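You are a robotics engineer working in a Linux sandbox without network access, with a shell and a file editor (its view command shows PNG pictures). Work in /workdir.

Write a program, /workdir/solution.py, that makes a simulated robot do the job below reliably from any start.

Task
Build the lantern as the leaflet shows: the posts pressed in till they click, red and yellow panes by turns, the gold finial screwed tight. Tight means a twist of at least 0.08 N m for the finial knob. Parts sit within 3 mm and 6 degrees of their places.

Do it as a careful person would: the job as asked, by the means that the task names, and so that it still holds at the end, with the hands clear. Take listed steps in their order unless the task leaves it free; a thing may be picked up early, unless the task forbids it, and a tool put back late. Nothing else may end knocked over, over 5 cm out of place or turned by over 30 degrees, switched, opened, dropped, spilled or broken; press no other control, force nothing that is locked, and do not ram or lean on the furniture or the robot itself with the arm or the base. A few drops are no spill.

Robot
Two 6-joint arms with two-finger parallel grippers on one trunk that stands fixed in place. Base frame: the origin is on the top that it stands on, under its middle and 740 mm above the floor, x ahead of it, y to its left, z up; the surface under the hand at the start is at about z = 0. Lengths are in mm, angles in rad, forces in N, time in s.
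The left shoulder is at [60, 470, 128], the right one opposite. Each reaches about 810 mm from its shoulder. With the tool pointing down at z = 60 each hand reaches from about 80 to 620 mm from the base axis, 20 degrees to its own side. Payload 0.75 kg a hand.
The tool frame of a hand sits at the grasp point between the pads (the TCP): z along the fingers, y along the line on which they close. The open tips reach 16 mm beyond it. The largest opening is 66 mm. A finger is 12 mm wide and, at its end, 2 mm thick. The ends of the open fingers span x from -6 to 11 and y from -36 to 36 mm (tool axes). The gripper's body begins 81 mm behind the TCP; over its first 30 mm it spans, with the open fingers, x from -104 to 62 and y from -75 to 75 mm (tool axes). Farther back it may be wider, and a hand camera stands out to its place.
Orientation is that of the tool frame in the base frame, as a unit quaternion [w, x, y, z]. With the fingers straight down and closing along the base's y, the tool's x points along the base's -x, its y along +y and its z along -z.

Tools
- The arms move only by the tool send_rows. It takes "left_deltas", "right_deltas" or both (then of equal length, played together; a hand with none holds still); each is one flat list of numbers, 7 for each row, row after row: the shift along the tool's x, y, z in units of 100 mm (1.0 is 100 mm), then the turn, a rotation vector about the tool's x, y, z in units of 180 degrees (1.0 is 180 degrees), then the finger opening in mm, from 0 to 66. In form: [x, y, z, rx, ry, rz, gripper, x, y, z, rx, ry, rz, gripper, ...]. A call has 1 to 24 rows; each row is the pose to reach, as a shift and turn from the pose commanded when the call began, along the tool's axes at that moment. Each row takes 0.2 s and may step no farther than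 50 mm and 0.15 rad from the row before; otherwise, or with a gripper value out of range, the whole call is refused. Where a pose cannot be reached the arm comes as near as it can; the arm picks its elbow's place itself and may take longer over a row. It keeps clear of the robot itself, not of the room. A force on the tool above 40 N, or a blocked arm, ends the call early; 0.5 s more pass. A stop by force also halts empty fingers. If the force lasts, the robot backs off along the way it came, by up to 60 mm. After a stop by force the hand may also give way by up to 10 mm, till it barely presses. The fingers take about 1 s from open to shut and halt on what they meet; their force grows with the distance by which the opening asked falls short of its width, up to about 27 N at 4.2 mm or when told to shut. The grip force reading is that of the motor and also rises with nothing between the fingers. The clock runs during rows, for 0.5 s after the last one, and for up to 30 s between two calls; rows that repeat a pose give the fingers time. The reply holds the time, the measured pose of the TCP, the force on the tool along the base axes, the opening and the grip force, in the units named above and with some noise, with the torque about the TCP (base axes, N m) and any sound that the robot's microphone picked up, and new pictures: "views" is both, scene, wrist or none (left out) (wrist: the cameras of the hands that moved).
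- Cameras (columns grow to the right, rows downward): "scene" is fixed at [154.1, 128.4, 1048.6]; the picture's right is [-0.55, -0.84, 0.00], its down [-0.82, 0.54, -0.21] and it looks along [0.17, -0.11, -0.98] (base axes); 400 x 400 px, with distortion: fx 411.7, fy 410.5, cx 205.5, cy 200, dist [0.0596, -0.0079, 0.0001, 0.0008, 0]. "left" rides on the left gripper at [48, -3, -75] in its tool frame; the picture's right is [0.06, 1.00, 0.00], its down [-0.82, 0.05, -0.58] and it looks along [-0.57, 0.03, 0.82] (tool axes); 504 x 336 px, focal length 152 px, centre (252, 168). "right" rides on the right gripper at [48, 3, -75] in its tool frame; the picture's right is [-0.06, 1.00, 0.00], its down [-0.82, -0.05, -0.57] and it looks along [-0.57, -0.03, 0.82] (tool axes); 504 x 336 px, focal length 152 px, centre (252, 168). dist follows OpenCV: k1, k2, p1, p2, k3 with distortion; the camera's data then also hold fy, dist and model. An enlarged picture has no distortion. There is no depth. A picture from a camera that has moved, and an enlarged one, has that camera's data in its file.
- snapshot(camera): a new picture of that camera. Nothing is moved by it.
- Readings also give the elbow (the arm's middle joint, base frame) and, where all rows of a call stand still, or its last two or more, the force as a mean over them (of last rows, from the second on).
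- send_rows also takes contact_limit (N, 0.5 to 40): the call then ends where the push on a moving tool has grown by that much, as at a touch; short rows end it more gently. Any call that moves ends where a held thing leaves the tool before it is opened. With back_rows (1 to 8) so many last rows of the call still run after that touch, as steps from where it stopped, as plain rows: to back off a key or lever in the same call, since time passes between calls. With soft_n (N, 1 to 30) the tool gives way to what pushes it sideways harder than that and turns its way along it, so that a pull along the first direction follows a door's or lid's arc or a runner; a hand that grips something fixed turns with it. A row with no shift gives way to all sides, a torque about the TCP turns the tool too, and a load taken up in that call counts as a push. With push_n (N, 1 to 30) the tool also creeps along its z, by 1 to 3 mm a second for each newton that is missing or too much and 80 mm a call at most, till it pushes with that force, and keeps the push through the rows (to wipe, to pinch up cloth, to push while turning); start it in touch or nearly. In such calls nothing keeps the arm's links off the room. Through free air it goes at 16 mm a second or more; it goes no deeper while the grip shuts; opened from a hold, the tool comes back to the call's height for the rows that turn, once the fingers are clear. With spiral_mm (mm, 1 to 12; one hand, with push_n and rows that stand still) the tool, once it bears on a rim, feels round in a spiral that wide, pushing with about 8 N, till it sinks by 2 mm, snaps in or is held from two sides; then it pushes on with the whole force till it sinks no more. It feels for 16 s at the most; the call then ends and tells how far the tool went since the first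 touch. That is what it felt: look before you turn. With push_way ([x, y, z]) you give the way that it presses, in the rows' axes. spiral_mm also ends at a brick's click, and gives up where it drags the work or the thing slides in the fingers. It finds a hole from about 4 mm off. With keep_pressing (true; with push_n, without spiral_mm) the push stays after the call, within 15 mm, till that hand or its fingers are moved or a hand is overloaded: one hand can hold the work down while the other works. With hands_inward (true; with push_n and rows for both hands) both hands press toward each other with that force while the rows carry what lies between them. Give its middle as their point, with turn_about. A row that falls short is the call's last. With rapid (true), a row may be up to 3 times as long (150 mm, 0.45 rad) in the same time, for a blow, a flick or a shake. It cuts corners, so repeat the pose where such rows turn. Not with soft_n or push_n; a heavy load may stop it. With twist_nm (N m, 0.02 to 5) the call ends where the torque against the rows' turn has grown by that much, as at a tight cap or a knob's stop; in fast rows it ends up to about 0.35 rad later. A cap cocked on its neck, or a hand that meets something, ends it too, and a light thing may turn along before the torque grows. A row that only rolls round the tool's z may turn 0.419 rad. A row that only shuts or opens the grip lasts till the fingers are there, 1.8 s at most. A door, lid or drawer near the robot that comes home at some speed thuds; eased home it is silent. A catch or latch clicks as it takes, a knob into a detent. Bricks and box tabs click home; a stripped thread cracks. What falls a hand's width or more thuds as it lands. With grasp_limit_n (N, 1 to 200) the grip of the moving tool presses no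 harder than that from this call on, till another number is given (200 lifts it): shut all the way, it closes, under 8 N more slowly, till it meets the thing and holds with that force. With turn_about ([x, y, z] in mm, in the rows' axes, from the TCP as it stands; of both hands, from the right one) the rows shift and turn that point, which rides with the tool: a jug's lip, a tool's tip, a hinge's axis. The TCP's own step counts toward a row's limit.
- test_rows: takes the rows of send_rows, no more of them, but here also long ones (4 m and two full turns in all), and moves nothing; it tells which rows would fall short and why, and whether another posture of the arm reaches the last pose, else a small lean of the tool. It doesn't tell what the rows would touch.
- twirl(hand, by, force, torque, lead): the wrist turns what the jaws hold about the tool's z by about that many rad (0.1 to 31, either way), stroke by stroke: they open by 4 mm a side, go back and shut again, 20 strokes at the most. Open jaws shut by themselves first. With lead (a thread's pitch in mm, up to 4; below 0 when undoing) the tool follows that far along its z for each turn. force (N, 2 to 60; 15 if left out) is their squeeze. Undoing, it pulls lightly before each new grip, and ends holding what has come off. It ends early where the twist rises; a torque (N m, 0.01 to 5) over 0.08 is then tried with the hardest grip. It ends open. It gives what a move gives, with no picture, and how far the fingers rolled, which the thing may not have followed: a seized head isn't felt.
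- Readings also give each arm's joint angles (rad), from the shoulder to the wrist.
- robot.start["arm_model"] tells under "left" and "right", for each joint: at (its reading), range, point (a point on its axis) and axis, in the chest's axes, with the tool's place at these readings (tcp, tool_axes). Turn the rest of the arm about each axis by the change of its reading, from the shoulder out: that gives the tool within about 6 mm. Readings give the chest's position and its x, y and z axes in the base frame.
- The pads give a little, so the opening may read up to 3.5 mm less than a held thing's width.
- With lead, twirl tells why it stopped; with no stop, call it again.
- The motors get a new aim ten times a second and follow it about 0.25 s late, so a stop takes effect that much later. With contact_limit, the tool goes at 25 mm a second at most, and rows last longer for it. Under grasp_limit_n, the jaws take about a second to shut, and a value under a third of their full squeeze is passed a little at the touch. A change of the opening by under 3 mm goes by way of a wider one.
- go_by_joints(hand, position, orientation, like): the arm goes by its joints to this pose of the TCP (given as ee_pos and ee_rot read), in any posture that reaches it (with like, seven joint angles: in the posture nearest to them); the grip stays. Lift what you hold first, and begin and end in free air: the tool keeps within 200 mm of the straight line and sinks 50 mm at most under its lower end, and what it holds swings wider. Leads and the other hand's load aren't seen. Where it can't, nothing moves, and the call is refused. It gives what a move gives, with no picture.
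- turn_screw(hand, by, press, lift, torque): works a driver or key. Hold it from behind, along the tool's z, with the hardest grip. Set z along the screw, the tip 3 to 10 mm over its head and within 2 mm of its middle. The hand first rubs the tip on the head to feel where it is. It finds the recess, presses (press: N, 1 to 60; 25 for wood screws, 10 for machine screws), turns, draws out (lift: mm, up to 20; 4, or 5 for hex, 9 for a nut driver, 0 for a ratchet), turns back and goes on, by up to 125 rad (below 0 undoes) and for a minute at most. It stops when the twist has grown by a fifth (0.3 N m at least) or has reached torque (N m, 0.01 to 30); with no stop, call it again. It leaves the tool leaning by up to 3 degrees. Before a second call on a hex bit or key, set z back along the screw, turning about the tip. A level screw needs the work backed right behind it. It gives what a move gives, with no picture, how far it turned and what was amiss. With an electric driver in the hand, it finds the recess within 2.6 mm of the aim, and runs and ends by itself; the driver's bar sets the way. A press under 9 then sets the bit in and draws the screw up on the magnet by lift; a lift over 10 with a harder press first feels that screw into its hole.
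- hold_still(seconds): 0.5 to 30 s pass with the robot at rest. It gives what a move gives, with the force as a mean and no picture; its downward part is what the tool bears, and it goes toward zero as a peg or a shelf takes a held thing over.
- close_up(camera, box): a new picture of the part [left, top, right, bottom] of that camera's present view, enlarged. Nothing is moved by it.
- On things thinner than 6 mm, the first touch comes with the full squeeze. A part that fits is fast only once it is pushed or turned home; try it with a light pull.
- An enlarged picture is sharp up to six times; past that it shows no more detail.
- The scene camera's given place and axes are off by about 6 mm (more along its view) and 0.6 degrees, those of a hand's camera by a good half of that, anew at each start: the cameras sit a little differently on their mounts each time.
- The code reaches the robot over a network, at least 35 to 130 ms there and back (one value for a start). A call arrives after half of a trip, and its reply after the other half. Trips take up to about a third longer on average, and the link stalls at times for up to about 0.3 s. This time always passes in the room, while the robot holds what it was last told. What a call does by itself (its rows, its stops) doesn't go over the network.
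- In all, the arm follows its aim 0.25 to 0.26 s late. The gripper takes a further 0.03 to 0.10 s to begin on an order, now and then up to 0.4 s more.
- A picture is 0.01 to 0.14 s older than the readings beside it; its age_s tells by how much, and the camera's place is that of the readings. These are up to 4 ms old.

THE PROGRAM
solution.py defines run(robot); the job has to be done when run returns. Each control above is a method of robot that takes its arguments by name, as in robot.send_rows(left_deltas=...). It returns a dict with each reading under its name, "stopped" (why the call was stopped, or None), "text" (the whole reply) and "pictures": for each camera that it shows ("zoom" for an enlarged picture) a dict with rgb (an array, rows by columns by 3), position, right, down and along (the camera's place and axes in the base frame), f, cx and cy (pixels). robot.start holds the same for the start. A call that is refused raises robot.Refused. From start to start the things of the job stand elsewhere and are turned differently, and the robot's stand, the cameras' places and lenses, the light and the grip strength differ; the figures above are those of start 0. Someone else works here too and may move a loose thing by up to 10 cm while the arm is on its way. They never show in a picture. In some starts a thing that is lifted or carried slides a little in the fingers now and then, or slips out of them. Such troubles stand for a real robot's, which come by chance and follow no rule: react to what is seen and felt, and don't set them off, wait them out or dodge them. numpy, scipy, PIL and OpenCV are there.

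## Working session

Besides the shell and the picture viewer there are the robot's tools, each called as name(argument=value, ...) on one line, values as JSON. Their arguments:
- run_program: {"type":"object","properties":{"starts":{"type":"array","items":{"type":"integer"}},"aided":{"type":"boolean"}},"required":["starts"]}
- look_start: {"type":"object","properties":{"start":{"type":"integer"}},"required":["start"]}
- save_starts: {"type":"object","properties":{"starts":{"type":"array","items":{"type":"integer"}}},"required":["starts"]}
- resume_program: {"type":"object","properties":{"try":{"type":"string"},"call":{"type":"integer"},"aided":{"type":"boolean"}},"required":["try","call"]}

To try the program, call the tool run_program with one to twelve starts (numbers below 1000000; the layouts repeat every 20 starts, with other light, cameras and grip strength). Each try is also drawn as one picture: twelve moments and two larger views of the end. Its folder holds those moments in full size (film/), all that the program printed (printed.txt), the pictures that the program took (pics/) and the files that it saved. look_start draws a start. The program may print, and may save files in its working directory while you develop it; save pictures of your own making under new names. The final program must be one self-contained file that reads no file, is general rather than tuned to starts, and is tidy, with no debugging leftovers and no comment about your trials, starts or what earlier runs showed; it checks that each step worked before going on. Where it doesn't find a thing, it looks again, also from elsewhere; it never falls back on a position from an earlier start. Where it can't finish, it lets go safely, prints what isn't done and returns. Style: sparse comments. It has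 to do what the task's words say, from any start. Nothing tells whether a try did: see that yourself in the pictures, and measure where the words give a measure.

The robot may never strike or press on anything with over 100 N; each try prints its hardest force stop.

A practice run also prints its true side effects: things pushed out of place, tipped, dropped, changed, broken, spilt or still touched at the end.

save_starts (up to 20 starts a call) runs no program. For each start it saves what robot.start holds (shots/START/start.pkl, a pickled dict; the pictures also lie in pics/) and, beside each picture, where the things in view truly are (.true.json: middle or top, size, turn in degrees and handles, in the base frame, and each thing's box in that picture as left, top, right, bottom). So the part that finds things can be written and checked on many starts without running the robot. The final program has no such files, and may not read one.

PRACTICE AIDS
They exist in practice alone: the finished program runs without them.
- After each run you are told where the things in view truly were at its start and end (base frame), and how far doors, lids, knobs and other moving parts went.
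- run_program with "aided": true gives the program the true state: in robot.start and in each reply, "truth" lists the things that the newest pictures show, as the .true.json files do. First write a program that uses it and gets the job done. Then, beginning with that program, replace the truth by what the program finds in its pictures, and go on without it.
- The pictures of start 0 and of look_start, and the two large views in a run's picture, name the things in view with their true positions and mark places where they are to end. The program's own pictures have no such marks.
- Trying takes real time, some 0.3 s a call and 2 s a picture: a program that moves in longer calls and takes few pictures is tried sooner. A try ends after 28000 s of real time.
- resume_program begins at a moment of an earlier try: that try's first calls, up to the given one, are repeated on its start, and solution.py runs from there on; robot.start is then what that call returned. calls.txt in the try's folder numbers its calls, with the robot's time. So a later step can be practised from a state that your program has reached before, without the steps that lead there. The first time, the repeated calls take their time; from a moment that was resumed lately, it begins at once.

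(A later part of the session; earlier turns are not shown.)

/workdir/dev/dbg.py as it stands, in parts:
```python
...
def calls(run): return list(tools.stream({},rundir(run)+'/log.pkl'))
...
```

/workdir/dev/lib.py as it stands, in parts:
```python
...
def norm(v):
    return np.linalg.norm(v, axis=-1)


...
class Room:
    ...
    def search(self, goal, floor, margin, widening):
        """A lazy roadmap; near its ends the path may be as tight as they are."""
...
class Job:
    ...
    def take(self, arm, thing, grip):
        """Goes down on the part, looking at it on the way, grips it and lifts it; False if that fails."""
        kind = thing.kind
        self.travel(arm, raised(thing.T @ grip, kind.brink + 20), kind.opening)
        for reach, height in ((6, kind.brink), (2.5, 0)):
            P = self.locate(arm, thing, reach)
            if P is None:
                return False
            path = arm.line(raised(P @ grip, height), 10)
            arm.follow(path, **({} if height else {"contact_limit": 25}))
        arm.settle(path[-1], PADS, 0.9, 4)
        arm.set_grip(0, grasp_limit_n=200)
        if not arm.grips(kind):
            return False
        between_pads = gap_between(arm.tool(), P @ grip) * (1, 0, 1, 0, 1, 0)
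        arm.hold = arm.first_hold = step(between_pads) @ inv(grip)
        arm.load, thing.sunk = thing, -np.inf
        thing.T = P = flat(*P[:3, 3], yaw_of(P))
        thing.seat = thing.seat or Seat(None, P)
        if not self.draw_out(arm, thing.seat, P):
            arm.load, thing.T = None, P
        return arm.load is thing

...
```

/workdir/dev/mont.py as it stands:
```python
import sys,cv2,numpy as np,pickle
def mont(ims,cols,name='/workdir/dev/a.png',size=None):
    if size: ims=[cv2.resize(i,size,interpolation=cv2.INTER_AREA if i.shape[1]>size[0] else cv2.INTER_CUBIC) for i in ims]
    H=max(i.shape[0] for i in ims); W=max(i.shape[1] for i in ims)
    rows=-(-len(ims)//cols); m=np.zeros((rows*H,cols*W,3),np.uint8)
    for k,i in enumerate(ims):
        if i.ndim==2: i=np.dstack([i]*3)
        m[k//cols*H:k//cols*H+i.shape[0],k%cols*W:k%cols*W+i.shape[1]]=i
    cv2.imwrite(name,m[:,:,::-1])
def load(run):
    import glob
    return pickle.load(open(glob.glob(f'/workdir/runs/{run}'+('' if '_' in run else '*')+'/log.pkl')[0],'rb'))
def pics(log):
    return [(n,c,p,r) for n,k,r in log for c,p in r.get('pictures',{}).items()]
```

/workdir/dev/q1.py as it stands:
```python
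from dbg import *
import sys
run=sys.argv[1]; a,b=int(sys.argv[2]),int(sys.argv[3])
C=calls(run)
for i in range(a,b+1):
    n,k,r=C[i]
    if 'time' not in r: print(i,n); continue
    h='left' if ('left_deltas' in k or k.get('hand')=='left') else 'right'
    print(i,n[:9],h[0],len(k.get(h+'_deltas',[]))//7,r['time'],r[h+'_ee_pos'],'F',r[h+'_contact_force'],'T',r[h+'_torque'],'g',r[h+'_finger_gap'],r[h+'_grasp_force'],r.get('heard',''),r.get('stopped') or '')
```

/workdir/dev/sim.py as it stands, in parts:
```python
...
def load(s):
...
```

```bash
cd /workdir; grep -n -E "seated|steadied|=== install|TROUBLE|RISEN" runs/031_start50/trace.txt | grep -v "  fit" | sed -n '14,200p' | cut -c1-110
```

```text
203:[369 575s] seated pane [261.57 -20.08] [ 0.13  0.32 -0.55]
205:[369 575s] === install pane 9
220:[395 618s] seated pane [231.93 -71.71] [-1.27  0.48 -0.54]
222:[395 618s] === install pane 10
237:[423 665s] seated pane [ 261.55 -122.43] [-3.67  0.18 -0.39]
239:[423 665s] === install pane 11
254:[449 709s] seated pane [ 320.64 -121.9 ] [-2.81  0.34 -0.62]
256:[449 709s] === install pane 12
271:[477 753s] seated pane [349.63 -71.29] [ 3.27  0.37 -0.6 ]
274:[481 757s] seated pane [260.94 -20.75] [ 0.39 -0.44  1.3 ]
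276:[482 757s] seated pane [319.83 -20.41] [-0.48  0.14 -0.93]
278:[483 757s] seated pane [ 261.51 -122.74] [-3.8  -0.48 -1.07]
280:[484 757s] seated pane [231.78 -71.91] [-1.91  0.55 -1.34]
282:[485 757s] seated pane [349.56 -71.25] [ 3.51  0.3  -1.19]
284:[486 757s] seated pane [ 320.4  -122.41] [-3.46  0.3  -1.09]
287:[491 769s] seated pane [ 261.66 -122.58] [-3.84  0.1  -0.32]
290:[497 775s] seated pane [ 261.87 -122.2 ] [ 3.3   0.05 -0.19]
293:[504 782s] seated pane [ 261.87 -122.46] [-0.08  0.61 -0.71]
294:[506 786s] steadied
297:[512 796s] seated pane [231.9  -71.67] [-1.9   0.35 -0.19]
300:[517 801s] seated pane [231.88 -71.64] [ 1.89  0.22 -0.15]
303:[521 806s] seated pane [231.92 -71.46] [3.85 0.17 0.16]
306:[525 810s] seated pane [232.05 -71.56] [3.61 0.24 0.15]
309:[529 815s] seated pane [231.78 -71.7 ] [ 3.57  0.36 -0.13]
312:[533 819s] seated pane [231.77 -71.59] [ 3.61  0.37 -0.3 ]
315:[537 824s] seated pane [232.2  -71.29] [3.62 0.27 0.07]
318:[541 828s] seated pane [232.05 -71.43] [3.39 0.32 0.16]
319:[545 836s] steadied
322:[550 842s] seated pane [349.99 -71.39] [ 3.32  0.39 -0.46]
325:[556 848s] seated pane [349.78 -70.69] [-0.16  0.12 -0.12]
326:[558 852s] steadied
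329:[563 860s] seated pane [ 320.63 -122.07] [-3.74  0.26 -0.05]
332:[568 865s] seated pane [ 320.81 -122.33] [-3.65  0.33 -0.41]
335:[573 870s] seated pane [ 320.53 -122.25] [ 1.63  0.2  -0.09]
338:[578 875s] seated pane [ 320.64 -122.25] [-2.74  0.32  0.07]
341:[584 882s] seated pane [ 320.56 -122.24] [-3.79  0.39 -0.22]
344:[589 887s] seated pane [ 320.74 -122.04] [2.23 0.27 0.13]
347:[594 892s] seated pane [ 320.7  -122.37] [-1.5   0.08 -0.03]
350:[599 898s] seated pane [ 320.4  -122.41] [ 3.35  0.41 -0.4 ]
351:[603 905s] steadied
354:[607 910s] seated pane [261.25 -20.79] [-0.38  0.18 -0.56]
356:[608 910s] seated pane [320.14 -20.56] [-0.09  0.22 -0.39]
358:[609 910s] seated pane [ 261.66 -122.79] [-0.24 -0.31 -1.15]
360:[610 910s] seated pane [232.01 -71.91] [-0.56  0.5  -1.22]
362:[611 910s] seated pane [349.79 -71.44] [ 0.12  0.47 -1.46]
364:[612 910s] seated pane [ 320.55 -122.55] [-1.85  0.52 -1.25]
367:[617 920s] seated pane [ 320.74 -122.17] [-1.54  0.11  0.05]
370:[621 924s] seated pane [ 320.39 -122.38] [1.82 0.08 0.16]
373:[626 929s] seated pane [ 320.28 -122.39] [-1.57  0.14 -0.04]
376:[631 935s] seated pane [ 320.67 -122.07] [ 2.66  0.4  -0.18]
379:[636 940s] seated pane [ 320.9  -122.14] [ 2.25  0.33 -0.05]
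382:[640 944s] seated pane [ 320.72 -122.21] [-2.38  0.24  0.19]
385:[648 952s] seated pane [ 320.56 -122.19] [-3.55  0.36 -0.18]
388:[652 956s] seated pane [ 320.46 -122.16] [ 2.74  0.4  -0.5 ]
389:[659 966s] steadied
392:[663 970s] seated pane [261.39 -20.74] [-0.28  0.44 -0.96]
394:[664 970s] seated pane [320.28 -20.5 ] [-0.28  0.21 -0.5 ]
396:[665 970s] seated pane [ 261.8  -122.74] [-0.19  1.34 -1.61]
398:[666 970s] seated pane [232.15 -71.85] [-0.27  0.72 -1.14]
400:[667 970s] seated pane [349.93 -71.38] [ 0.63  0.35 -0.47]
402:[668 970s] seated pane [ 320.69 -122.5 ] [ 3.29  0.75 -1.6 ]
405:[673 978s] seated pane [ 320.84 -122.22] [ 2.95  0.37 -0.39]
408:[677 983s] seated pane [ 320.61 -122.25] [ 3.12  0.31 -0.21]
411:[682 988s] seated pane [ 320.74 -122.04] [-0.02  0.71 -0.53]
412:[684 992s] steadied
414:[684 992s] === install frame 13
428:[714 1038s] seated frame [291.19 -71.14] [ 0.07  0.54 -0.26]
430:[714 1038s] === install roof 14
444:[742 1084s] seated roof [291.44 -72.31] [1.44 1.04 0.44]
446:[742 1084s] === install finial 15
```

View /workdir/runs/031_start50/film.png

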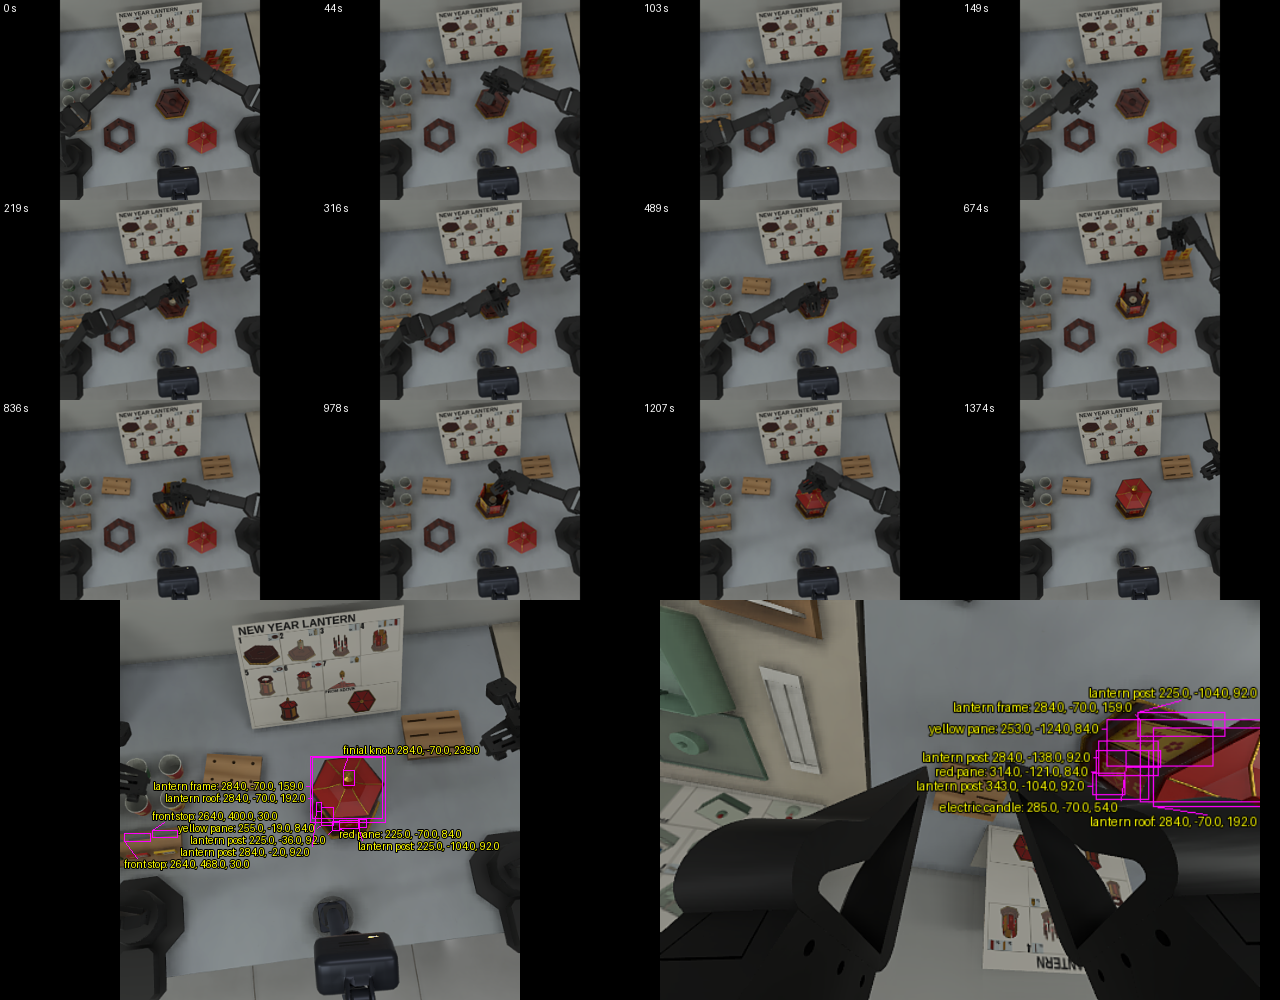

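```bash
cd /workdir/dev; cat dbg.py; sed -n '400,$p' ../runs/031_start50/trace.txt | cut -c1-150 | sed 's/  */ /g' | grep -v "sight_load\|sight_slide\|fit slide"
```

```text
from mont import *
from lib import *
np.set_printoptions(suppress=True,linewidth=170,precision=2)
K6=np.array([1,1,1,57.3,57.3,57.3])
class Fake:
    def __init__(s,st): s.start=st
def bright(i): return (255*(i/255.)**.6).astype(np.uint8)
def draw(v,items,sc=1):
    im=bright(v.rgb); im[v.covered>0]=im[v.covered>0]//2+np.array([0,0,70],np.uint8)
    im=cv2.resize(im,None,fx=sc,fy=sc,interpolation=cv2.INTER_CUBIC)
    for shape,T in items:
        E=moved(T,shape(apply(inv(T),v.T[:3,3]))); sh=v.shows(E[:,:3]); E=E[sh]
        if not len(E): continue
        uv=v.pixels(E[:,:3]); t,n,st=v.find_edges(E,2.5); ok=(st>.02)&(norm(t-uv)<1.2)
        for u,o in zip(uv,ok): cv2.circle(im,tuple(((u+.5)*sc*16-8).astype(int)),14,(0,255,0) if o else (255,0,255),-1,8,4)
    return im
def refine(items,shape,g,sig,reaches=(8,5,3,2.5,2.5),psig=(5,5,1,.02,.02,.2)):
    """items: list of (views,T); shape(g,eye); returns g and poses"""
    g=np.array(g,float); n=len(g); x=np.zeros(n+6*len(items)); sig=np.array(sig,float); psig=np.array(psig,float)
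    def un(x): return g+x[:n]*sig,[T@step(x[n+6*i:n+6*i+6]*psig) for i,(V,T) in enumerate(items)]
    for reach in reaches:
        gg,Ts=un(x); M=[]
        for i,(V,_) in enumerate(items):
            for v in V:
                eye=apply(inv(Ts[i]),v.T[:3,3]); E=moved(Ts[i],shape(gg,eye)); M.append((i,v,eye,v.shows(E[:,:3]))+v.find_edges(E,reach))
        def f(x):
            gg,Ts=un(x)
            return np.concatenate([((v.pixels(apply(Ts[i],shape(gg,eye)[:,:3]))-t)*nn).sum(1)*sh*np.clip(st/.04-.25,0,1) for i,v,eye,sh,t,nn,st in M]+[x*.5])
        o=least_squares(f,x,loss='cauchy',f_scale=reach/4,max_nfev=8); x=o.x
    return un(x)
def seg(a,b,out,rise,n=6):
    a,b=np.array(a,float),np.array(b,float); t=(b-a)/norm(b-a); u=np.linspace(.08,.92,n)[:,None]
    return np.c_[a+(b-a)*u,np.tile(np.r_[t,out,rise],(n,1))]
def fl(eye,low,high,rise,n=6):
    toward=np.arctan2(eye[1],eye[0]); slope=(high[0]-low[0])/(high[1]-low[1])
    spread=np.arccos(np.clip((low[0]+slope*(eye[2]-low[1]))/norm(eye[:2]),-1,1))
    return np.vstack([seg(polar(low[0],a,low[1]),polar(high[0],a,high[1]),polar(1,a),rise,n) for a in(toward-spread,toward+spread)])
def ol(c,rise,n=6):
    c=np.array(c,float); m=c.mean(0); return np.vstack([seg(a,b,(a+b)/2-m,rise,n) for a,b in zip(c,np.roll(c,-1,0))])
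import tools,glob,lib
tools.slim(vars(lib))
def rundir(run): return glob.glob(f'/workdir/runs/{run}'+('' if '_' in run else '*'))[0]
def notes(run): return tools.stream(vars(lib),rundir(run)+'/notes.pkl')
def calls(run): return list(tools.stream({},rundir(run)+'/log.pkl'))
def cp(run,name): return tools.restore(vars(lib),rundir(run)+f'/cp_{name}.pkl',None)[0]
def overlay(v,E,label='',sc=1):
    im=draw(v,[(lambda e:E,np.eye(4))] if E is not None else [],sc); cv2.putText(im,label,(3,14),0,.5,(255,255,0),1); return im
def fits(N,sel=lambda n:True):
    return [overlay(n[3],n[4],f'{n[0]} {n[2]} {n[7]:.2f} {n[8]}') for n in N if n[1]=='fit' and sel(n)]
def side(v,xy,z0,z1,w,sc=6,grid=10):
    xy=np.array(xy,float); n=np.r_[xy-v.T[:2,3],0]; n/=norm(n); t=np.cross(n,UP)
    a=np.arange(-w,w,1/sc); z=np.arange(z1,z0,-1/sc); P=np.r_[xy,0]+a[None,:,None]*t+z[:,None,None]*UP
    im=bright(v.sample(v.rgb,v.pixels(P)))
    for k,zz in enumerate(z):
        if abs(zz-grid*round(zz/grid))<.5/sc: im[k,::5]=(0,255,255); cv2.putText(im,str(int(round(zz))),(0,k),0,.4,(255,255,0))
    for k,aa in enumerate(a):
        if abs(aa-grid*round(aa/grid))<.5/sc: im[::5,k]=(0,255,255)
    return im
[667 970s] seated pane [349.93 -71.38] [ 0.63 0.35 -0.47]
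[668 970s] fit sight_seated pane slack 3 moved [ 0.28 0.72 -1.49] [2.77 1.75 0.17] share 0.89 good 51 at [ 320.96 -121.78 16.51]
[668 970s] seated pane [ 320.69 -122.5 ] [ 3.29 0.75 -1.6 ]
[672 978s] fit sight_lantern slack 2.5 moved [0.21 0.32 0.1 ] [ 0.03 -0.01 -0.07] share 0.84 good 104 at [291.25 -71.3 30.1 ]
[673 978s] fit sight_seated pane slack 3 moved [-0.21 0.74 -0.29] [ 2.69 1.75 -0.09] share 1.00 good 56 at [ 320.63 -121.48 17.71]
[673 978s] seated pane [ 320.84 -122.22] [ 2.95 0.37 -0.39]
[676 983s] fit sight_lantern slack 2.5 moved [-0.32 -0.08 0.24] [ 0.03 -0.02 0.11] share 0.77 good 96 at [290.93 -71.39 30.24]
[677 983s] fit sight_seated pane slack 3 moved [-0.14 0.57 -0.11] [ 2.7 1.72 -0.1 ] share 0.96 good 53 at [ 320.47 -121.68 17.89]
[677 983s] seated pane [ 320.61 -122.25] [ 3.12 0.31 -0.21]
[681 988s] fit sight_lantern slack 2.5 moved [0.11 0.2 0.37] [ 0.05 -0.06 0.02] share 0.84 good 103 at [291.04 -71.19 30.37]
[682 988s] fit sight_seated pane slack 3 moved [ 0.28 0.18 -0.53] [-0.17 0.28 0.04] share 0.97 good 39 at [ 321.02 -121.86 17.47]
[682 988s] seated pane [ 320.74 -122.04] [-0.02 0.71 -0.53]
[684 992s] steadied
[684 992s] checkpoint 13
[684 992s] === install frame 13
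[689 1001s] fit sight_lantern slack 5 moved [ 0.15 0.05 -0.1 ] [-0.06 -0.03 0.09] share 0.83 good 237 at [291.19 -71.14 29.9 ]
[692 1007s] fit sight frame slack 6 moved [-1.74 0.7 -0.66] [ 0.1 0.1 -1.16] share 0.96 good 130 at [151.76 220.7 -0.66]
[694 1010s] fit sight frame slack 2.5 moved [ 0.19 -0.23 -0.05] [-0.04 -0.01 0.06] share 0.95 good 117 at [151.95 220.47 -0.7 ]
[701 1020s] take frame brown left True gap 32.3 lean 21 hold dev [-0.01 0.01 0.48 0.07 0.04 0. ]
[705 1026s] line_up [291.19 -71.14 152. ] q [ 1.17 0.48 1.01 -0.2 1.34 0.66] gap 32.3
[709 1032s] peck 5.32 off [-0.11 -0.41]
[710 1034s] press 1 short [-0.36 0.07 -0.8 ] F [0.2, -5.0, 9.8] gap 32.3
[713 1038s] LET GO left [291.19 -71.14 152. ]
[714 1038s] fit sight_seated frame slack 3 moved [-0.22 0.56 -0.26] [ 0.49 0.1 -0.08] share 0.93 good 119 at [290.97 -70.57 151.74]
[714 1038s] seated frame [291.19 -71.14] [ 0.07 0.54 -0.26]
[714 1038s] checkpoint 14
[714 1038s] === install roof 14
[719 1048s] fit sight frame slack 5 moved [ 0.25 -1.18 -0.17] [-0.05 -0.05 -0.13] share 0.95 good 184 at [291.44 -72.31 151.83]
[722 1054s] fit sight roof slack 6 moved [0.95 0.58 0.29] [0.13 0.04 3.75] share 0.97 good 197 at [ 91.45 -195.42 0.29]
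[724 1056s] fit sight roof slack 2.5 moved [0.07 0.47 0.1 ] [ 0.04 -0.08 0.17] share 0.93 good 170 at [ 91.52 -194.95 0.39]
[727 1063s] take roof red right True gap 27.2 lean 7 hold dev [ 0.42 0. 1.18 0. -0.38 0. ]
[732 1071s] line_up [291.44 -72.31 157. ] q [ 1.07 0.31 1.1 -0.05 1.66 0.5 ] gap 27.2
[737 1078s] peck 7.92 off [ 0.36 -0.12]
[738 1080s] press 1 short [0.98 1.16 0.46] F [2.8, 5.6, 11.2] gap 27.2
[741 1084s] LET GO right [291.44 -72.31 157. ]
[742 1084s] fit sight_seated roof slack 3 moved [0.86 1.7 0.44] [ 0.12 -0.23 0.09] share 0.90 good 175 at [292.3 -70.62 157.44]
[742 1084s] seated roof [291.44 -72.31] [1.44 1.04 0.44]
[742 1084s] checkpoint 15
[742 1084s] === install finial 15
[745 1088s] fit sight roof slack 5 moved [0.12 1.47 1.08] [0.36 0.32 0.29] share 0.81 good 182 at [291.57 -70.84 158.08]
[748 1095s] fit sight finial slack 6 moved [ 0.44 0.34 -0.55] [-0.11 0.02 0. ] share 0.71 good 58 at [ 408.44 -150.16 -0.55]
[750 1097s] fit sight finial slack 2.5 moved [0.17 0.15 0.14] [-0.13 -0.06 0. ] share 0.63 good 52 at [ 408.62 -150.01 -0.42]
[757 1108s] take finial yellow right True gap 25.5 lean 28 hold dev [ 0.1 0. 0.76 0. -0.01 0. ]
[763 1117s] fit sight roof slack 2 moved [0.77 0.64 0.77] [ 0.34 -0. -0.27] share 0.90 good 151 at [292.34 -70.2 157.77]
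[764 1117s] line_up [292.34 -70.56 217.77] q [ 1.05 0.03 1.47 0.01 1.18 -0.03] gap 25.5
[769 1125s] peck 0.94 off [1.13 3.07]
[774 1131s] peck 4.2 off [0.65 1.03]
[775 1133s] press 0.5 short [0.32 1.06 5.03] F [-0.7, 0.8, 11.3] gap 25.5
[778 1137s] LET GO right [292.34 -70.56 217.77]
[782 1147s] roll -2.58 False -0.059 q6 -2.597 gap 43.5 z [294.32 -69.16 249.99]
[787 1154s] roll 1.6 False 0.03 q6 -1.004 gap 26.2 z [291.83 -71.24 248.61]
[788 1156s] roll 1.6 False 0.01 q6 0.597 gap 26.2 z [291.13 -71.04 249.39]
[789 1159s] roll 1.6 False 0.011 q6 2.196 gap 26.2 z [291.36 -70.01 248.96]
[791 1161s] roll 0.03 False 0.051 q6 2.224 gap 25.5 z [291.39 -70.07 248.96]
[792 1162s] roll 0.03 False 0.04 q6 2.257 gap 25.5 z [291.37 -70.03 248.87]
[794 1167s] roll -4.86 False -0.029 q6 -2.588 gap 41.5 z [291.87 -69.78 250.9 ]
[798 1174s] roll 1.6 False 0.06 q6 -0.993 gap 26.2 z [291.65 -71.91 249.19]
[799 1176s] roll 1.6 False 0.059 q6 0.604 gap 26.2 z [290.82 -71.51 249.2 ]
[800 1178s] roll 1.6 False 0.06 q6 2.206 gap 26.2 z [291.23 -70.3 249.04]
[802 1181s] roll 0.03 False 0.02 q6 2.234 gap 25.5 z [291.24 -70.32 249.09]
[803 1182s] roll 0.03 False 0.02 q6 2.264 gap 25.5 z [291.26 -70.38 249.09]
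[805 1187s] roll -4.86 False 0.03 q6 -2.587 gap 41.5 z [292.91 -70.96 251.12]
[809 1194s] roll 1.6 False 0.01 q6 -0.99 gap 26.2 z [291.92 -71.77 250.86]
[810 1197s] roll 1.6 False 0.03 q6 0.609 gap 25.8 z [290.95 -71.59 250.78]
[811 1199s] roll 1.6 False 0.029 q6 2.206 gap 26.2 z [291.13 -70.33 249.19]
[813 1202s] roll 0.03 False 0.029 q6 2.238 gap 25.8 z [291.16 -70.31 249.1 ]
[814 1203s] roll 0.03 False -0.02 q6 2.265 gap 25.8 z [291.17 -70.31 249.1 ]
[816 1207s] roll -4.87 False -0.02 q6 -2.592 gap 41.8 z [291.77 -70.67 249.46]
[822 1216s] roll 1.6 False 0.04 q6 -0.997 gap 26.2 z [292.53 -71.55 249.64]
[823 1218s] roll 1.6 False 0.05 q6 0.604 gap 26.2 z [291.06 -71.14 249.46]
[824 1220s] roll 1.6 False 0.0 q6 2.204 gap 26.2 z [291.55 -69.85 249.18]
[826 1223s] roll 0.03 False 0.041 q6 2.234 gap 25.8 z [291.48 -69.83 249.18]
[827 1224s] roll 0.03 False 0.0 q6 2.26 gap 25.8 z [291.5 -69.82 249.18]
[829 1228s] roll -4.87 False -0.019 q6 -2.592 gap 41.8 z [291.79 -69.22 250.6 ]
[835 1236s] roll 1.6 False 0.01 q6 -1.0 gap 26.2 z [292.21 -71.21 250.33]
[836 1239s] roll 1.6 False 0.0 q6 0.602 gap 26.2 z [291.49 -71.33 250.24]
[837 1241s] roll 1.6 False 0.07 q6 2.201 gap 26.2 z [291.74 -70.28 250.06]
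[839 1243s] roll 0.03 False 0.01 q6 2.232 gap 25.5 z [291.83 -70.07 249.99]
[840 1244s] roll 0.03 False 0.04 q6 2.265 gap 25.5 z [291.75 -70.12 249.82]
[842 1250s] roll -4.87 False -0.06 q6 -2.592 gap 41.5 z [293.37 -69.87 250.17]
[849 1260s] roll 1.6 False 0.07 q6 -0.998 gap 26.2 z [293.67 -71.8 248.63]
[850 1262s] roll 1.6 False 0.0 q6 0.604 gap 26.2 z [290.91 -70.57 249.02]
[852 1266s] roll -3.2 False 0.01 q6 -2.588 gap 42.2 z [291.59 -68.73 249.13]
[857 1272s] roll 0.03 False -0.01 q6 -2.567 gap 25.5 z [291.8 -70.45 249.78]
[858 1273s] roll 0.03 False 0.05 q6 -2.532 gap 25.5 z [291.81 -70.48 249.87]
[859 1274s] roll 0.03 False 0.02 q6 -2.505 gap 25.5 z [291.88 -70.4 250.03]
[860 1276s] roll 0.03 False 0.03 q6 -2.475 gap 25.5 z [291.89 -70.42 250.03]
[861 1277s] roll 0.03 False -0.0 q6 -2.445 gap 25.5 z [291.97 -70.38 249.94]
[862 1278s] roll 0.03 False 0.01 q6 -2.416 gap 25.5 z [291.98 -70.4 249.94]
[863 1279s] roll 0.03 False 0.03 q6 -2.386 gap 25.5 z [291.99 -70.42 249.94]
[864 1280s] roll 0.03 False 0.04 q6 -2.354 gap 25.5 z [291.86 -70.7 250.92]
[865 1281s] roll 0.03 False 0.02 q6 -2.323 gap 25.5 z [292. -70.46 250.84]
[866 1282s] roll 0.03 False 0.05 q6 -2.293 gap 25.5 z [292.02 -70.55 250.84]
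[867 1284s] roll 0.03 False 0.07 q6 -2.264 gap 25.5 z [291.97 -70.67 250.77]
[868 1285s] roll 0.03 False -0.0 q6 -2.227 gap 25.5 z [292.13 -70.58 250.06]
[870 1287s] roll -0.37 False 0.06 q6 -2.597 gap 41.5 z [292.31 -70.03 249.99]
[875 1295s] roll 1.6 False -0.01 q6 -1.0 gap 26.2 z [292.01 -71.64 248.1 ]
[876 1298s] roll 1.6 False 0.07 q6 0.599 gap 26.2 z [291.07 -71.04 249.44]
[877 1300s] roll 1.6 False 0.049 q6 2.197 gap 26.2 z [291.06 -69.88 249.01]
[879 1302s] roll 0.03 False 0.029 q6 2.227 gap 25.5 z [291.31 -69.77 248.29]
[880 1303s] roll 0.03 False 0.05 q6 2.26 gap 25.5 z [291.25 -69.81 248.28]
[882 1308s] roll -4.86 False 0.02 q6 -2.594 gap 41.5 z [292.28 -70.08 249.44]
[886 1315s] roll 1.6 False 0.03 q6 -0.997 gap 26.2 z [292.23 -72.2 250.36]
[887 1318s] roll 1.6 False 0.03 q6 0.602 gap 26.2 z [290.75 -71.52 250.13]
[888 1320s] roll 1.6 False 0.08 q6 2.203 gap 26.2 z [290.86 -70.45 250.21]
[890 1322s] roll 0.03 False 0.04 q6 2.229 gap 25.8 z [290.96 -70.45 250.21]
[891 1323s] roll 0.03 False 0.09 q6 2.253 gap 25.8 z [290.97 -70.38 250.12]
[893 1328s] roll -4.87 False -0.029 q6 -2.599 gap 41.8 z [292.58 -70.19 251.74]
[898 1336s] <send_rows> stopped in row 7 (right hand): the torque grew by the amount asked; the commanded pose is now the measured one
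[898 1336s] roll 1.6 True -0.069 q6 -1.293 gap 23.5 z [298.69 -77.14 250.7 ]
[900 1339s] roll -1.3 False -0.0 q6 -2.601 gap 42.2 z [298.8 -75.83 250.55]
[906 1346s] roll 0.03 False 0.06 q6 -2.574 gap 25.5 z [292.47 -71.05 251.02]
[907 1347s] roll 0.03 False 0.118 q6 -2.555 gap 25.5 z [292.45 -70.79 251.03]
[908 1349s] roll 0.01 False 0.098 q6 -2.548 gap 25.5 z [292.41 -70.76 251.03]
[909 1350s] roll 0.03 False 0.198 q6 -2.515 gap 25.5 z [292.41 -70.65 251.04]
[910 1351s] roll 0.01 False 0.118 q6 -2.506 gap 25.5 z [292.42 -70.66 251.04]
[911 1352s] roll 0.01 False 0.172 q6 -2.492 gap 25.5 z [291.94 -70.96 251.29]
[912 1353s] roll 0.01 False 0.22 q6 -2.477 gap 25.5 z [292.1 -70.83 251.22]
[913 1354s] roll 0.01 False 0.11 q6 -2.471 gap 25.5 z [292.09 -70.76 251.22]
[914 1356s] roll 0.03 False 0.16 q6 -2.44 gap 25.5 z [292.06 -70.83 251.21]
[915 1357s] roll 0.01 False 0.19 q6 -2.429 gap 25.5 z [292.15 -70.84 251.21]
[916 1358s] roll 0.01 False 0.149 q6 -2.419 gap 25.5 z [292.07 -70.84 251.21]
[917 1359s] roll 0.01 False 0.149 q6 -2.409 gap 25.5 z [292.02 -70.94 251.14]
[918 1360s] roll 0.01 False 0.139 q6 -2.396 gap 25.5 z [292.02 -70.95 251.14]
[919 1361s] roll 0.01 False 0.199 q6 -2.379 gap 25.5 z [292.07 -70.89 251.17]
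[920 1362s] roll 0.01 False 0.189 q6 -2.368 gap 25.5 z [292.07 -70.9 251.17]
[922 1366s] roll 2.35 False -0.02 q6 -0.003 gap 41.5 z [291.98 -72.12 251. ]
[926 1374s] real time 1776 cpu 96
```

```bash
cd /workdir; cat > dev/s2.py <<'E'
import re,glob,sys,numpy as np
for d in sorted(glob.glob('/workdir/runs/03[0-9]_start*/trace.txt')):
    if int(d.split('/')[3][:3])<int(sys.argv[1]): continue
    tot=0; last=None; ev=[]; q=None; tw=[]; worst=0
    for l in open(d):
        m=re.search(r'roll (\S+) (\w+) (\S+) q6 (\S+) gap (\S+) z \[([^\]]*)\]',l)
        if not m: continue
        by,st,t,q6,g=float(m.group(1)),m.group(2),float(m.group(3)),float(m.group(4)),float(m.group(5)); p=np.array(m.group(6).split(),float)
        if g<30:
            tot+=q6-q
            if by>.1 and last is not None:
                dr=np.linalg.norm((p-last)[:2])
                if dr>4.2 or st=='True': ev.append(f'{tot:.1f}:{dr:.0f}mm'+'S'*(st=='True'))
            if by<.1: tw.append(t)
            last=p
        else:
            last=None
            if by<-1 or by>1: ltw,tw=tw,[]
        q=q6
    print(d.split('/')[3],f'total {tot:.1f}',' '.join(ev),'|',' '.join(f'{100*t:.0f}' for t in ltw))
E
python3 dev/s2.py 30; python3 - <<'E'
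import json,glob
f=glob.glob('/workdir/shots/0/**/*.true.json',recursive=True)[0]
d=json.load(open(f)); print(str(d)[:600])
E
```

```text
030_start32 total 37.9 37.8:1mmS | 2 -1 13 14 28 35
030_start33 total 38.8  | 16 16 19 19
030_start34 total 67.3 55.4:5mm | 14 12 13 13 15 17 17 19 15 17 16 17 16 15 19 17 16 17 23 30
030_start35 total 39.0  | 13 13 15 15 17 19 16 13 16 18 19 13 11 18 18 15 15 20 29
030_start36 total 38.9  | 17 24 18 18 18 18 20
030_start37 total 38.0 37.8:0mmS | 1 6 14 9 14 13 15 16 18 21 22
030_start38 total 39.0  | 9 15 11 17 12 17 17 18 17 18 17 13 13 15 22 33
030_start39 total 0.0  | 9 15 11 17 12 17 17 18 17 18 17 13 13 15 22 33
030_start40 total 38.8  | 11 19 18
030_start41 total 38.8 38.8:5mm | 20 19
030_start42 total 40.7 24.9:4mm 28.4:5mm | 10 6 5 7 7 8 5 4 7 4 7 4 22 19
030_start43 total 38.8  | 19 20
031_start39 total 38.8  | 19 21
031_start44 total 42.4  | 16 17 19 19
031_start45 total 42.5  | 22 15 13 24 17 15 29 34
031_start46 total 39.0  | 14 14 15 17 13 15 16 15 17 17 10 20 18 14 15 12 25 39
031_start47 total 63.1 63.1:7mm | 7 9 21 18
031_start48 total 42.5 42.3:5mm | 5 15 15 20 14 11 17 13 17 19 19
031_start49 total 38.9  | 14 13 15 17 13 25 16 17 24 34
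031_start50 total 39.1  | 6 12 10 20 12 17 22 11 16 19 15 15 14 20 19
031_start51 total 38.9  | 15 16 16 16 13 16 12 15 15 18 24 34
031_start52 total 39.4  | 1 2 6 15 10 13 14 17 14 13 16 15 15 18 17 17 17 20 24
031_start53 total 73.2  | -1 5 -1 -4 6 -1 2 4 2 2 2 -0 12 18 12 11 14 14 15 15 14 19 20
031_start54 total 38.9  | 17 10 17 14 17 15 20 21
{'time_s': 0.0, 'things': [{'name': 'electric candle', 'centre': [451.0, -21.0, 36.0], 'size': [38.0, 38.0, 72.0], 'yaw': -78.0, 'tilt': 0, 'foot_top_z': [0.0, 72.0], 'box': [185, 142, 201, 163]}, {'name': 'red pane', 'centre': [397.0, -265.0, 71.0], 'size': [50.0, 5.0, 132.0], 'yaw': -86.0, 'tilt': 1, 'foot_top_z': [5.0, 137.0], 'box': [275, 107, 290, 125]}, {'name': 'red pane', 'centre': [438.0, -262.0, 71.0], 'size': [50.0, 5.0, 132.0], 'yaw': -86.0, 'tilt': 1, 'foot_top_z': [5.0, 137.0], 'box': [264, 89, 284, 116]}, {'name': 'yellow pane', 'centre': [443.0, -342.0, 71.0], 'size': [50.0, 5.
```

```bash
cd /workdir; for s in 031_start47 031_start53 030_start34 031_start44; do echo == $s; sed -n '/install finial/,$p' runs/$s/trace.txt | grep -E "peck|press|LET|seated f|TROUBLE|line_up" | grep -v " fit " | cut -c1-100 | sed 's/  */ /g'; sed -n '/install finial/,$p' runs/$s/trace.txt | grep -E "roll 1.6" | awk '{printf "%s/%d ", $10, $(NF-0)==("]")?$(NF-1):$NF}' ; echo; done
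```

```text
== 031_start47
[648 1054s] line_up [294.15 -22.21 217.01] q [1.13 0.3 1.08 0.03 1.27 0.1 ] gap 25.5
[653 1062s] peck -0.94 off [-0.05 -0.84]
[655 1066s] peck 2.97 off [-0.28 -1.04]
[656 1068s] press 0.5 short [-0.03 -1.9 6.95] F [1.3, -2.3, 13.9] gap 25.5
[659 1072s] LET GO left [294.15 -22.21 217.01]
24.4/244 24.1/243 23.8/245 26.2/252 26.2/251 26.2/251 26.1/257 26.1/255 26.1/253 26.2/249 26.1/248 26.1/249 26.2/251 26.2/252 26.2/253 26.2/246 26.2/252 26.2/253 25.1/255 25.1/256 25.1/254 23.1/247 23.1/248 23.1/242 23.6/250 23.6/249 23.6/248 24.1/249 24.1/248 23.8/249 23.2/246 23.2/245 23.2/250 26.1/256 26.1/253 26.1/256 24.4/243 24.3/245 15.9/246 
== 031_start53
[738 1154s] line_up [285.45 -21.32 216.8 ] q [1.11 0.41 0.87 0. 1.63 0.04] gap 25.4
[742 1161s] peck -1.94 off [ 0.75 -0.62]
[747 1168s] peck -1.72 off [0.59 0.98]
[752 1174s] peck -1.88 off [0.27 0.75]
[754 1178s] peck -1.79 off [1.02 1.04]
[756 1182s] peck 1.87 off [-0.52 -0.39]
[757 1184s] press 0.5 short [-0.67 0.15 7.84] F [-3.3, -5.4, 10.1] gap 25.4
[760 1188s] LET GO right [285.45 -21.32 216.8 ]
25.9/248 25.9/252 25.9/252 24.2/252 24.2/249 24.2/248 26.1/250 26.1/250 25.9/249 26.1/247 26.1/249 26.1/248 26.2/248 26.2/250 25.9/250 23.8/252 23.8/250 23.7/249 23.7/251 23.7/252 23.7/250 23.0/247 23.0/249 23.0/251 22.7/249 22.7/251 22.7/249 25.0/250 24.0/249 23.8/250 23.4/248 23.4/245 23.4/247 23.8/251 23.8/250 23.7/253 24.2/250 24.2/249 24.2/249 23.7/248 23.5/247 23.5/244 25.9/249 25.9/251 26.4/250 
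== 030_start34
[639 997s] line_up [295.44 -22.26 217.59] q [1.09 0.41 0.86 0.01 1.68 0.03] gap 25.4
[644 1004s] peck -0.35 off [-0.12 -1.06]
[646 1008s] peck 2.93 off [-0.71 0.05]
[647 1011s] press 0.5 short [-0.58 0.47 6.47] F [2.2, 5.2, 15.6] gap 25.4
[650 1015s] LET GO right [295.44 -22.26 217.59]
[869 1392s] seated finial [294.11 -21.21] [ 0.55 -0.55 -0.2 ]
24.4/246 24.4/246 24.4/249 26.3/254 26.3/253 26.3/253 25.9/250 26.0/251 24.3/251 23.4/251 23.4/250 23.3/250 23.8/251 23.8/250 23.3/251 23.3/250 23.3/250 22.8/248 22.8/248 22.8/248 23.9/250 23.8/249 23.8/250 23.1/249 23.1/249 23.1/247 23.7/250 23.7/249 23.5/251 23.8/249 23.7/248 23.7/249 23.7/254 23.7/254 26.0/254 26.0/254 26.0/255 26.3/250 26.3/250 26.3/250 24.7/250 
== 031_start44
[637 979s] line_up [298.54 -67.99 217.03] q [ 1.23 0.43 0.94 -0.14 1.18 0.2 ] gap 25.4
[639 984s] peck -0.08 off [-0. -0.72]
[644 990s] peck 3.93 off [0.06 0.16]
[645 993s] press 0.5 short [ 0.77 -0.9 5.99] F [-1.0, 2.6, 5.5] gap 25.4
[648 997s] LET GO left [298.54 -67.99 217.03]
26.1/250 26.1/251 26.1/251 26.1/249 26.1/249 26.1/249 26.1/249 26.1/248 26.1/248 26.1/249 26.1/249 26.1/249 26.4/249 26.4/248 26.4/248 26.4/249 26.4/249 26.4/249 26.1/252 26.1/252 26.1/252 26.1/252 26.1/252 26.4/248 26.4/248 26.4/249 
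```

```bash
cd /workdir/dev; python3 q1.py 031_start53 760 812 | cut -c1-150; python3 - <<'E'
from dbg import *
C=calls('031_start53')
for i in range(770,786):
    n,k,r=C[i]
    if 'grasp_limit_n' in k: print(i,k['grasp_limit_n'],r['text'][:300].replace('\n',' | '))
E
```

```text
760 send_rows r 9 1188.2 [284.4, -14.1, 296.7] F [5.4, 10.6, 7.5] T [-0.25, 0.05, -0.02] g 41.4 0.0  
761 send_rows r 11 1191.2 [263.9, -56.0, 257.9] F [0.7, 0.6, -0.3] T [-0.05, -0.07, -0.02] g 44.5 0.0  
762 go_by_joi r 0 1192.0 [263.9, -56.0, 258.0] F [-2.8, -4.9, -4.6] T [0.05, -0.12, -0.07] g 44.5 0.1  
763 send_rows r 10 1194.6 [285.6, -15.4, 247.7] F [7.1, 11.9, 7.2] T [-0.25, 0.05, -0.03] g 44.5 0.0  
764 send_rows r 9 1197.0 [285.2, -15.7, 248.1] F [-4.9, -9.0, -7.0] T [0.16, -0.24, -0.06] g 44.5 0.1  
765 go_by_joi r 0 1197.9 [285.2, -15.8, 248.3] F [-5.1, -8.5, -6.8] T [0.18, -0.19, -0.04] g 44.5 0.1  
766 send_rows r 5 1199.7 [284.5, -14.6, 247.1] F [2.5, 4.0, 0.4] T [0.07, -0.11, -0.03] g 44.5 0.0  
767 send_rows r 1 1202.3 [284.0, -15.2, 247.3] F [-5.1, -9.9, -3.4] T [0.21, -0.2, -0.03] g 25.9 8.1  
768 send_rows r 9 1205.9 [284.0, -15.5, 247.7] F [-5.9, -11.9, -8.7] T [0.26, -0.08, 0.04] g 25.9 7.8  
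769 send_rows r 9 1208.3 [284.2, -15.3, 251.0] F [3.9, 6.5, 4.1] T [-0.26, 0.16, 0.09] g 25.9 8.2  
770 send_rows r 9 1210.7 [284.0, -15.0, 251.0] F [1.4, 6.1, 3.3] T [-0.3, 0.13, 0.02] g 25.9 7.5  
771 send_rows r 1 1212.1 [284.1, -14.4, 247.3] F [8.6, 15.2, 9.5] T [-0.27, -0.07, 0.03] g 25.3 30.9  
772 send_rows r 3 1213.5 [284.0, -14.5, 247.4] F [6.8, 12.2, 5.4] T [-0.13, -0.06, 0.03] g 25.3 30.9  
773 send_rows r 3 1214.8 [284.0, -14.5, 247.4] F [6.5, 11.1, 4.8] T [-0.12, -0.04, 0.01] g 25.3 30.9  
774 send_rows r 1 1215.8 [283.9, -14.6, 247.4] F [4.0, 9.9, 3.5] T [-0.05, -0.08, -0.01] g 42.2 0.0  
775 send_rows r 15 1219.4 [284.2, -14.9, 247.0] F [-1.0, -1.4, -2.5] T [0.09, -0.12, -0.05] g 42.2 0.1  
776 go_by_joi r 0 1220.2 [284.2, -14.9, 247.1] F [0.3, -0.2, -0.7] T [0.07, -0.13, -0.04] g 42.2 0.0  
777 send_rows r 5 1221.9 [284.6, -14.0, 246.2] F [7.2, 15.1, 7.1] T [-0.25, 0.03, -0.03] g 42.2 0.0  
778 send_rows r 1 1223.9 [284.2, -15.0, 247.8] F [-5.5, -11.8, -10.1] T [0.24, -0.14, -0.02] g 24.3 8.0  
779 send_rows r 9 1227.9 [284.3, -15.8, 251.3] F [-0.2, -0.8, 0.7] T [-0.06, -0.04, 0.0] g 24.2 8.0  
780 send_rows r 9 1232.0 [283.8, -15.0, 248.1] F [-1.7, -5.6, -5.8] T [0.14, -0.1, 0.03] g 24.2 8.2  
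781 send_rows r 9 1236.0 [284.1, -15.4, 247.3] F [-4.6, -9.6, -8.2] T [0.26, 0.01, 0.03] g 24.2 7.4  
782 send_rows r 1 1236.8 [284.0, -15.7, 248.8] F [-7.5, -13.2, -9.7] T [0.2, -0.2, -0.03] g 23.8 32.0  
783 send_rows r 3 1238.0 [284.0, -15.3, 248.3] F [5.1, 10.9, 4.9] T [-0.26, 0.1, -0.03] g 23.8 31.6  
784 send_rows r 3 1239.3 [284.0, -15.3, 248.3] F [1.6, 2.5, -0.4] T [-0.09, 0.01, 0.0] g 23.8 30.9  
785 send_rows r 1 1240.3 [284.0, -15.3, 248.4] F [-0.7, 1.6, -0.7] T [-0.07, -0.06, -0.03] g 41.8 0.1  
786 send_rows r 15 1243.9 [284.4, -15.8, 255.1] F [-8.3, -15.2, -8.3] T [0.29, -0.09, -0.03] g 41.8 0.0  
787 go_by_joi r 0 1244.8 [284.5, -14.7, 249.1] F [6.3, 12.9, 6.9] T [-0.25, 0.02, -0.04] g 41.8 0.0  
788 send_rows r 5 1246.5 [284.5, -14.3, 243.9] F [6.4, 10.3, 3.7] T [-0.1, 0.06, 0.0] g 41.8 0.0  
789 send_rows r 1 1248.3 [284.2, -15.2, 249.2] F [8.7, 14.3, 10.8] T [-0.33, 0.08, 0.0] g 26.1 7.9  
790 send_rows r 9 1252.4 [284.2, -15.6, 249.2] F [4.1, 7.5, 5.7] T [-0.23, 0.05, -0.01] g 26.1 7.9  
791 send_rows r 9 1255.0 [283.0, -14.5, 249.3] F [5.6, 10.9, 10.5] T [-0.32, -0.01, 0.02] g 26.1 7.7  
792 send_rows r 9 1259.0 [283.3, -14.7, 248.1] F [8.0, 16.3, 11.9] T [-0.31, 0.04, 0.01] g 25.9 7.8  
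793 send_rows r 1 1259.9 [283.3, -14.9, 248.2] F [-5.7, -10.1, -3.1] T [0.26, -0.23, 0.04] g 25.4 31.0  
794 send_rows r 3 1261.1 [283.2, -15.0, 248.3] F [3.0, 5.7, 1.4] T [-0.22, 0.1, 0.0] g 25.4 31.4  
795 send_rows r 3 1262.3 [283.1, -15.0, 248.3] F [1.5, 3.0, 1.4] T [-0.12, -0.04, 0.01] g 25.4 31.3  
796 send_rows r 1 1263.5 [283.1, -15.0, 248.3] F [-0.7, 0.2, -0.8] T [-0.09, -0.07, -0.03] g 42.4 0.1  
797 send_rows r 15 1267.1 [283.7, -15.5, 252.5] F [1.0, 0.1, 2.0] T [-0.23, 0.17, 0.03] g 42.4 0.0  
798 go_by_joi r 0 1268.0 [284.0, -15.0, 249.5] F [6.5, 11.1, 6.3] T [-0.24, 0.17, 0.01] g 42.4 0.1  
799 send_rows r 5 1269.6 [284.7, -14.3, 245.1] F [0.9, 3.0, -2.2] T [0.15, -0.06, -0.03] g 42.4 0.1  
800 send_rows r 1 1271.6 [284.8, -14.0, 244.9] F [3.0, 6.1, 0.3] T [-0.08, 0.1, -0.01] g 26.1 7.2  
801 send_rows r 9 1275.3 [285.0, -15.3, 245.9] F [1.6, 5.7, 0.6] T [0.0, -0.1, 0.01] g 26.1 7.2  
802 send_rows r 9 1279.3 [283.6, -15.0, 247.7] F [-5.0, -8.7, -8.3] T [0.22, -0.25, 0.04] g 26.1 7.1  
803 send_rows r 9 1281.7 [283.8, -15.2, 247.5] F [-1.2, -1.9, -3.4] T [0.06, 0.11, 0.1] g 26.1 7.2  
804 send_rows r 1 1283.0 [283.7, -15.4, 248.1] F [-5.3, -11.3, -9.8] T [0.25, -0.19, 0.01] g 25.4 30.1  
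805 send_rows r 3 1284.2 [283.2, -15.3, 249.8] F [-7.2, -13.7, -10.3] T [0.19, -0.13, 0.0] g 25.4 30.3  
806 send_rows r 3 1285.5 [283.3, -15.3, 249.8] F [-3.2, -4.7, -3.2] T [-0.14, 0.05, 0.01] g 25.4 30.2  
807 send_rows r 1 1286.5 [283.5, -14.6, 249.1] F [3.7, 4.7, 3.2] T [-0.2, 0.03, -0.05] g 42.4 0.0  
808 send_rows r 15 1290.1 [284.3, -15.2, 248.9] F [-5.2, -9.5, -7.9] T [0.26, -0.07, 0.0] g 42.4 0.0  
809 go_by_joi r 0 1291.0 [284.4, -15.2, 249.0] F [-3.0, -7.4, -4.7] T [0.19, -0.05, -0.01] g 42.4 0.1  
810 send_rows r 5 1292.6 [284.2, -14.7, 244.8] F [2.6, 5.9, -0.1] T [0.01, -0.09, -0.01] g 42.4 0.0  
811 send_rows r 1 1294.6 [284.5, -15.0, 245.1] F [5.4, 11.6, 4.2] T [-0.13, 0.08, 0.0] g 26.2 5.6  
812 send_rows r 9 1298.2 [284.4, -15.9, 247.0] F [2.4, 4.8, 1.2] T [-0.12, 0.17, 0.07] g 26.2 5.1  
771 200 time: 1212.1 | left_ee_pos: [286.3, 411.2, 292.1] | left_ee_rot: [-0.014, 0.202, 0.979, -0.014] | left_contact_force: [-0.8, 0.9, -0.3] | left_mean force: [0.12, 0.11, -0.1] | left_torque: [0.0, -0.04, 0.03] | left_finger_gap: 47.2 | left_grasp_force: 0.2 | left_joint angles: [0.23, -0.375, 0.0, 1.735, 0.03, 1.808,
774 200 time: 1215.8 | left_ee_pos: [286.3, 411.2, 292.1] | left_ee_rot: [-0.014, 0.202, 0.979, -0.014] | left_contact_force: [0.8, 0.1, 0.2] | left_mean force: [-0.12, -0.06, -0.04] | left_torque: [0.01, -0.02, 0.0] | left_finger_gap: 47.2 | left_grasp_force: 0.1 | left_joint angles: [0.23, -0.375, 0.0, 1.735, 0.03, 1.808
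778 7 time: 1223.9 | left_ee_pos: [286.3, 411.2, 292.1] | left_ee_rot: [-0.014, 0.202, 0.979, -0.014] | left_contact_force: [0.6, 0.8, -0.1] | left_mean force: [-0.03, -0.08, 0.11] | left_torque: [0.05, 0.0, 0.0] | left_finger_gap: 47.2 | left_grasp_force: 0.1 | left_joint angles: [0.23, -0.375, 0.0, 1.735, 0.03, 1.808, 
782 200 time: 1236.8 | left_ee_pos: [286.3, 411.2, 292.1] | left_ee_rot: [-0.014, 0.202, 0.979, -0.014] | left_contact_force: [0.0, 0.1, 0.3] | left_mean force: [0.0, -0.3, -0.12] | left_torque: [0.03, -0.02, 0.0] | left_finger_gap: 47.2 | left_grasp_force: 0.1 | left_joint angles: [0.23, -0.375, 0.0, 1.735, 0.03, 1.808, -
785 200 time: 1240.3 | left_ee_pos: [286.3, 411.2, 292.1] | left_ee_rot: [-0.014, 0.202, 0.979, -0.014] | left_contact_force: [-0.5, 0.0, -0.5] | left_mean force: [-0.01, -0.09, -0.07] | left_torque: [-0.01, -0.02, 0.02] | left_finger_gap: 47.2 | left_grasp_force: 0.0 | left_joint angles: [0.23, -0.375, 0.0, 1.735, 0.03, 1
```

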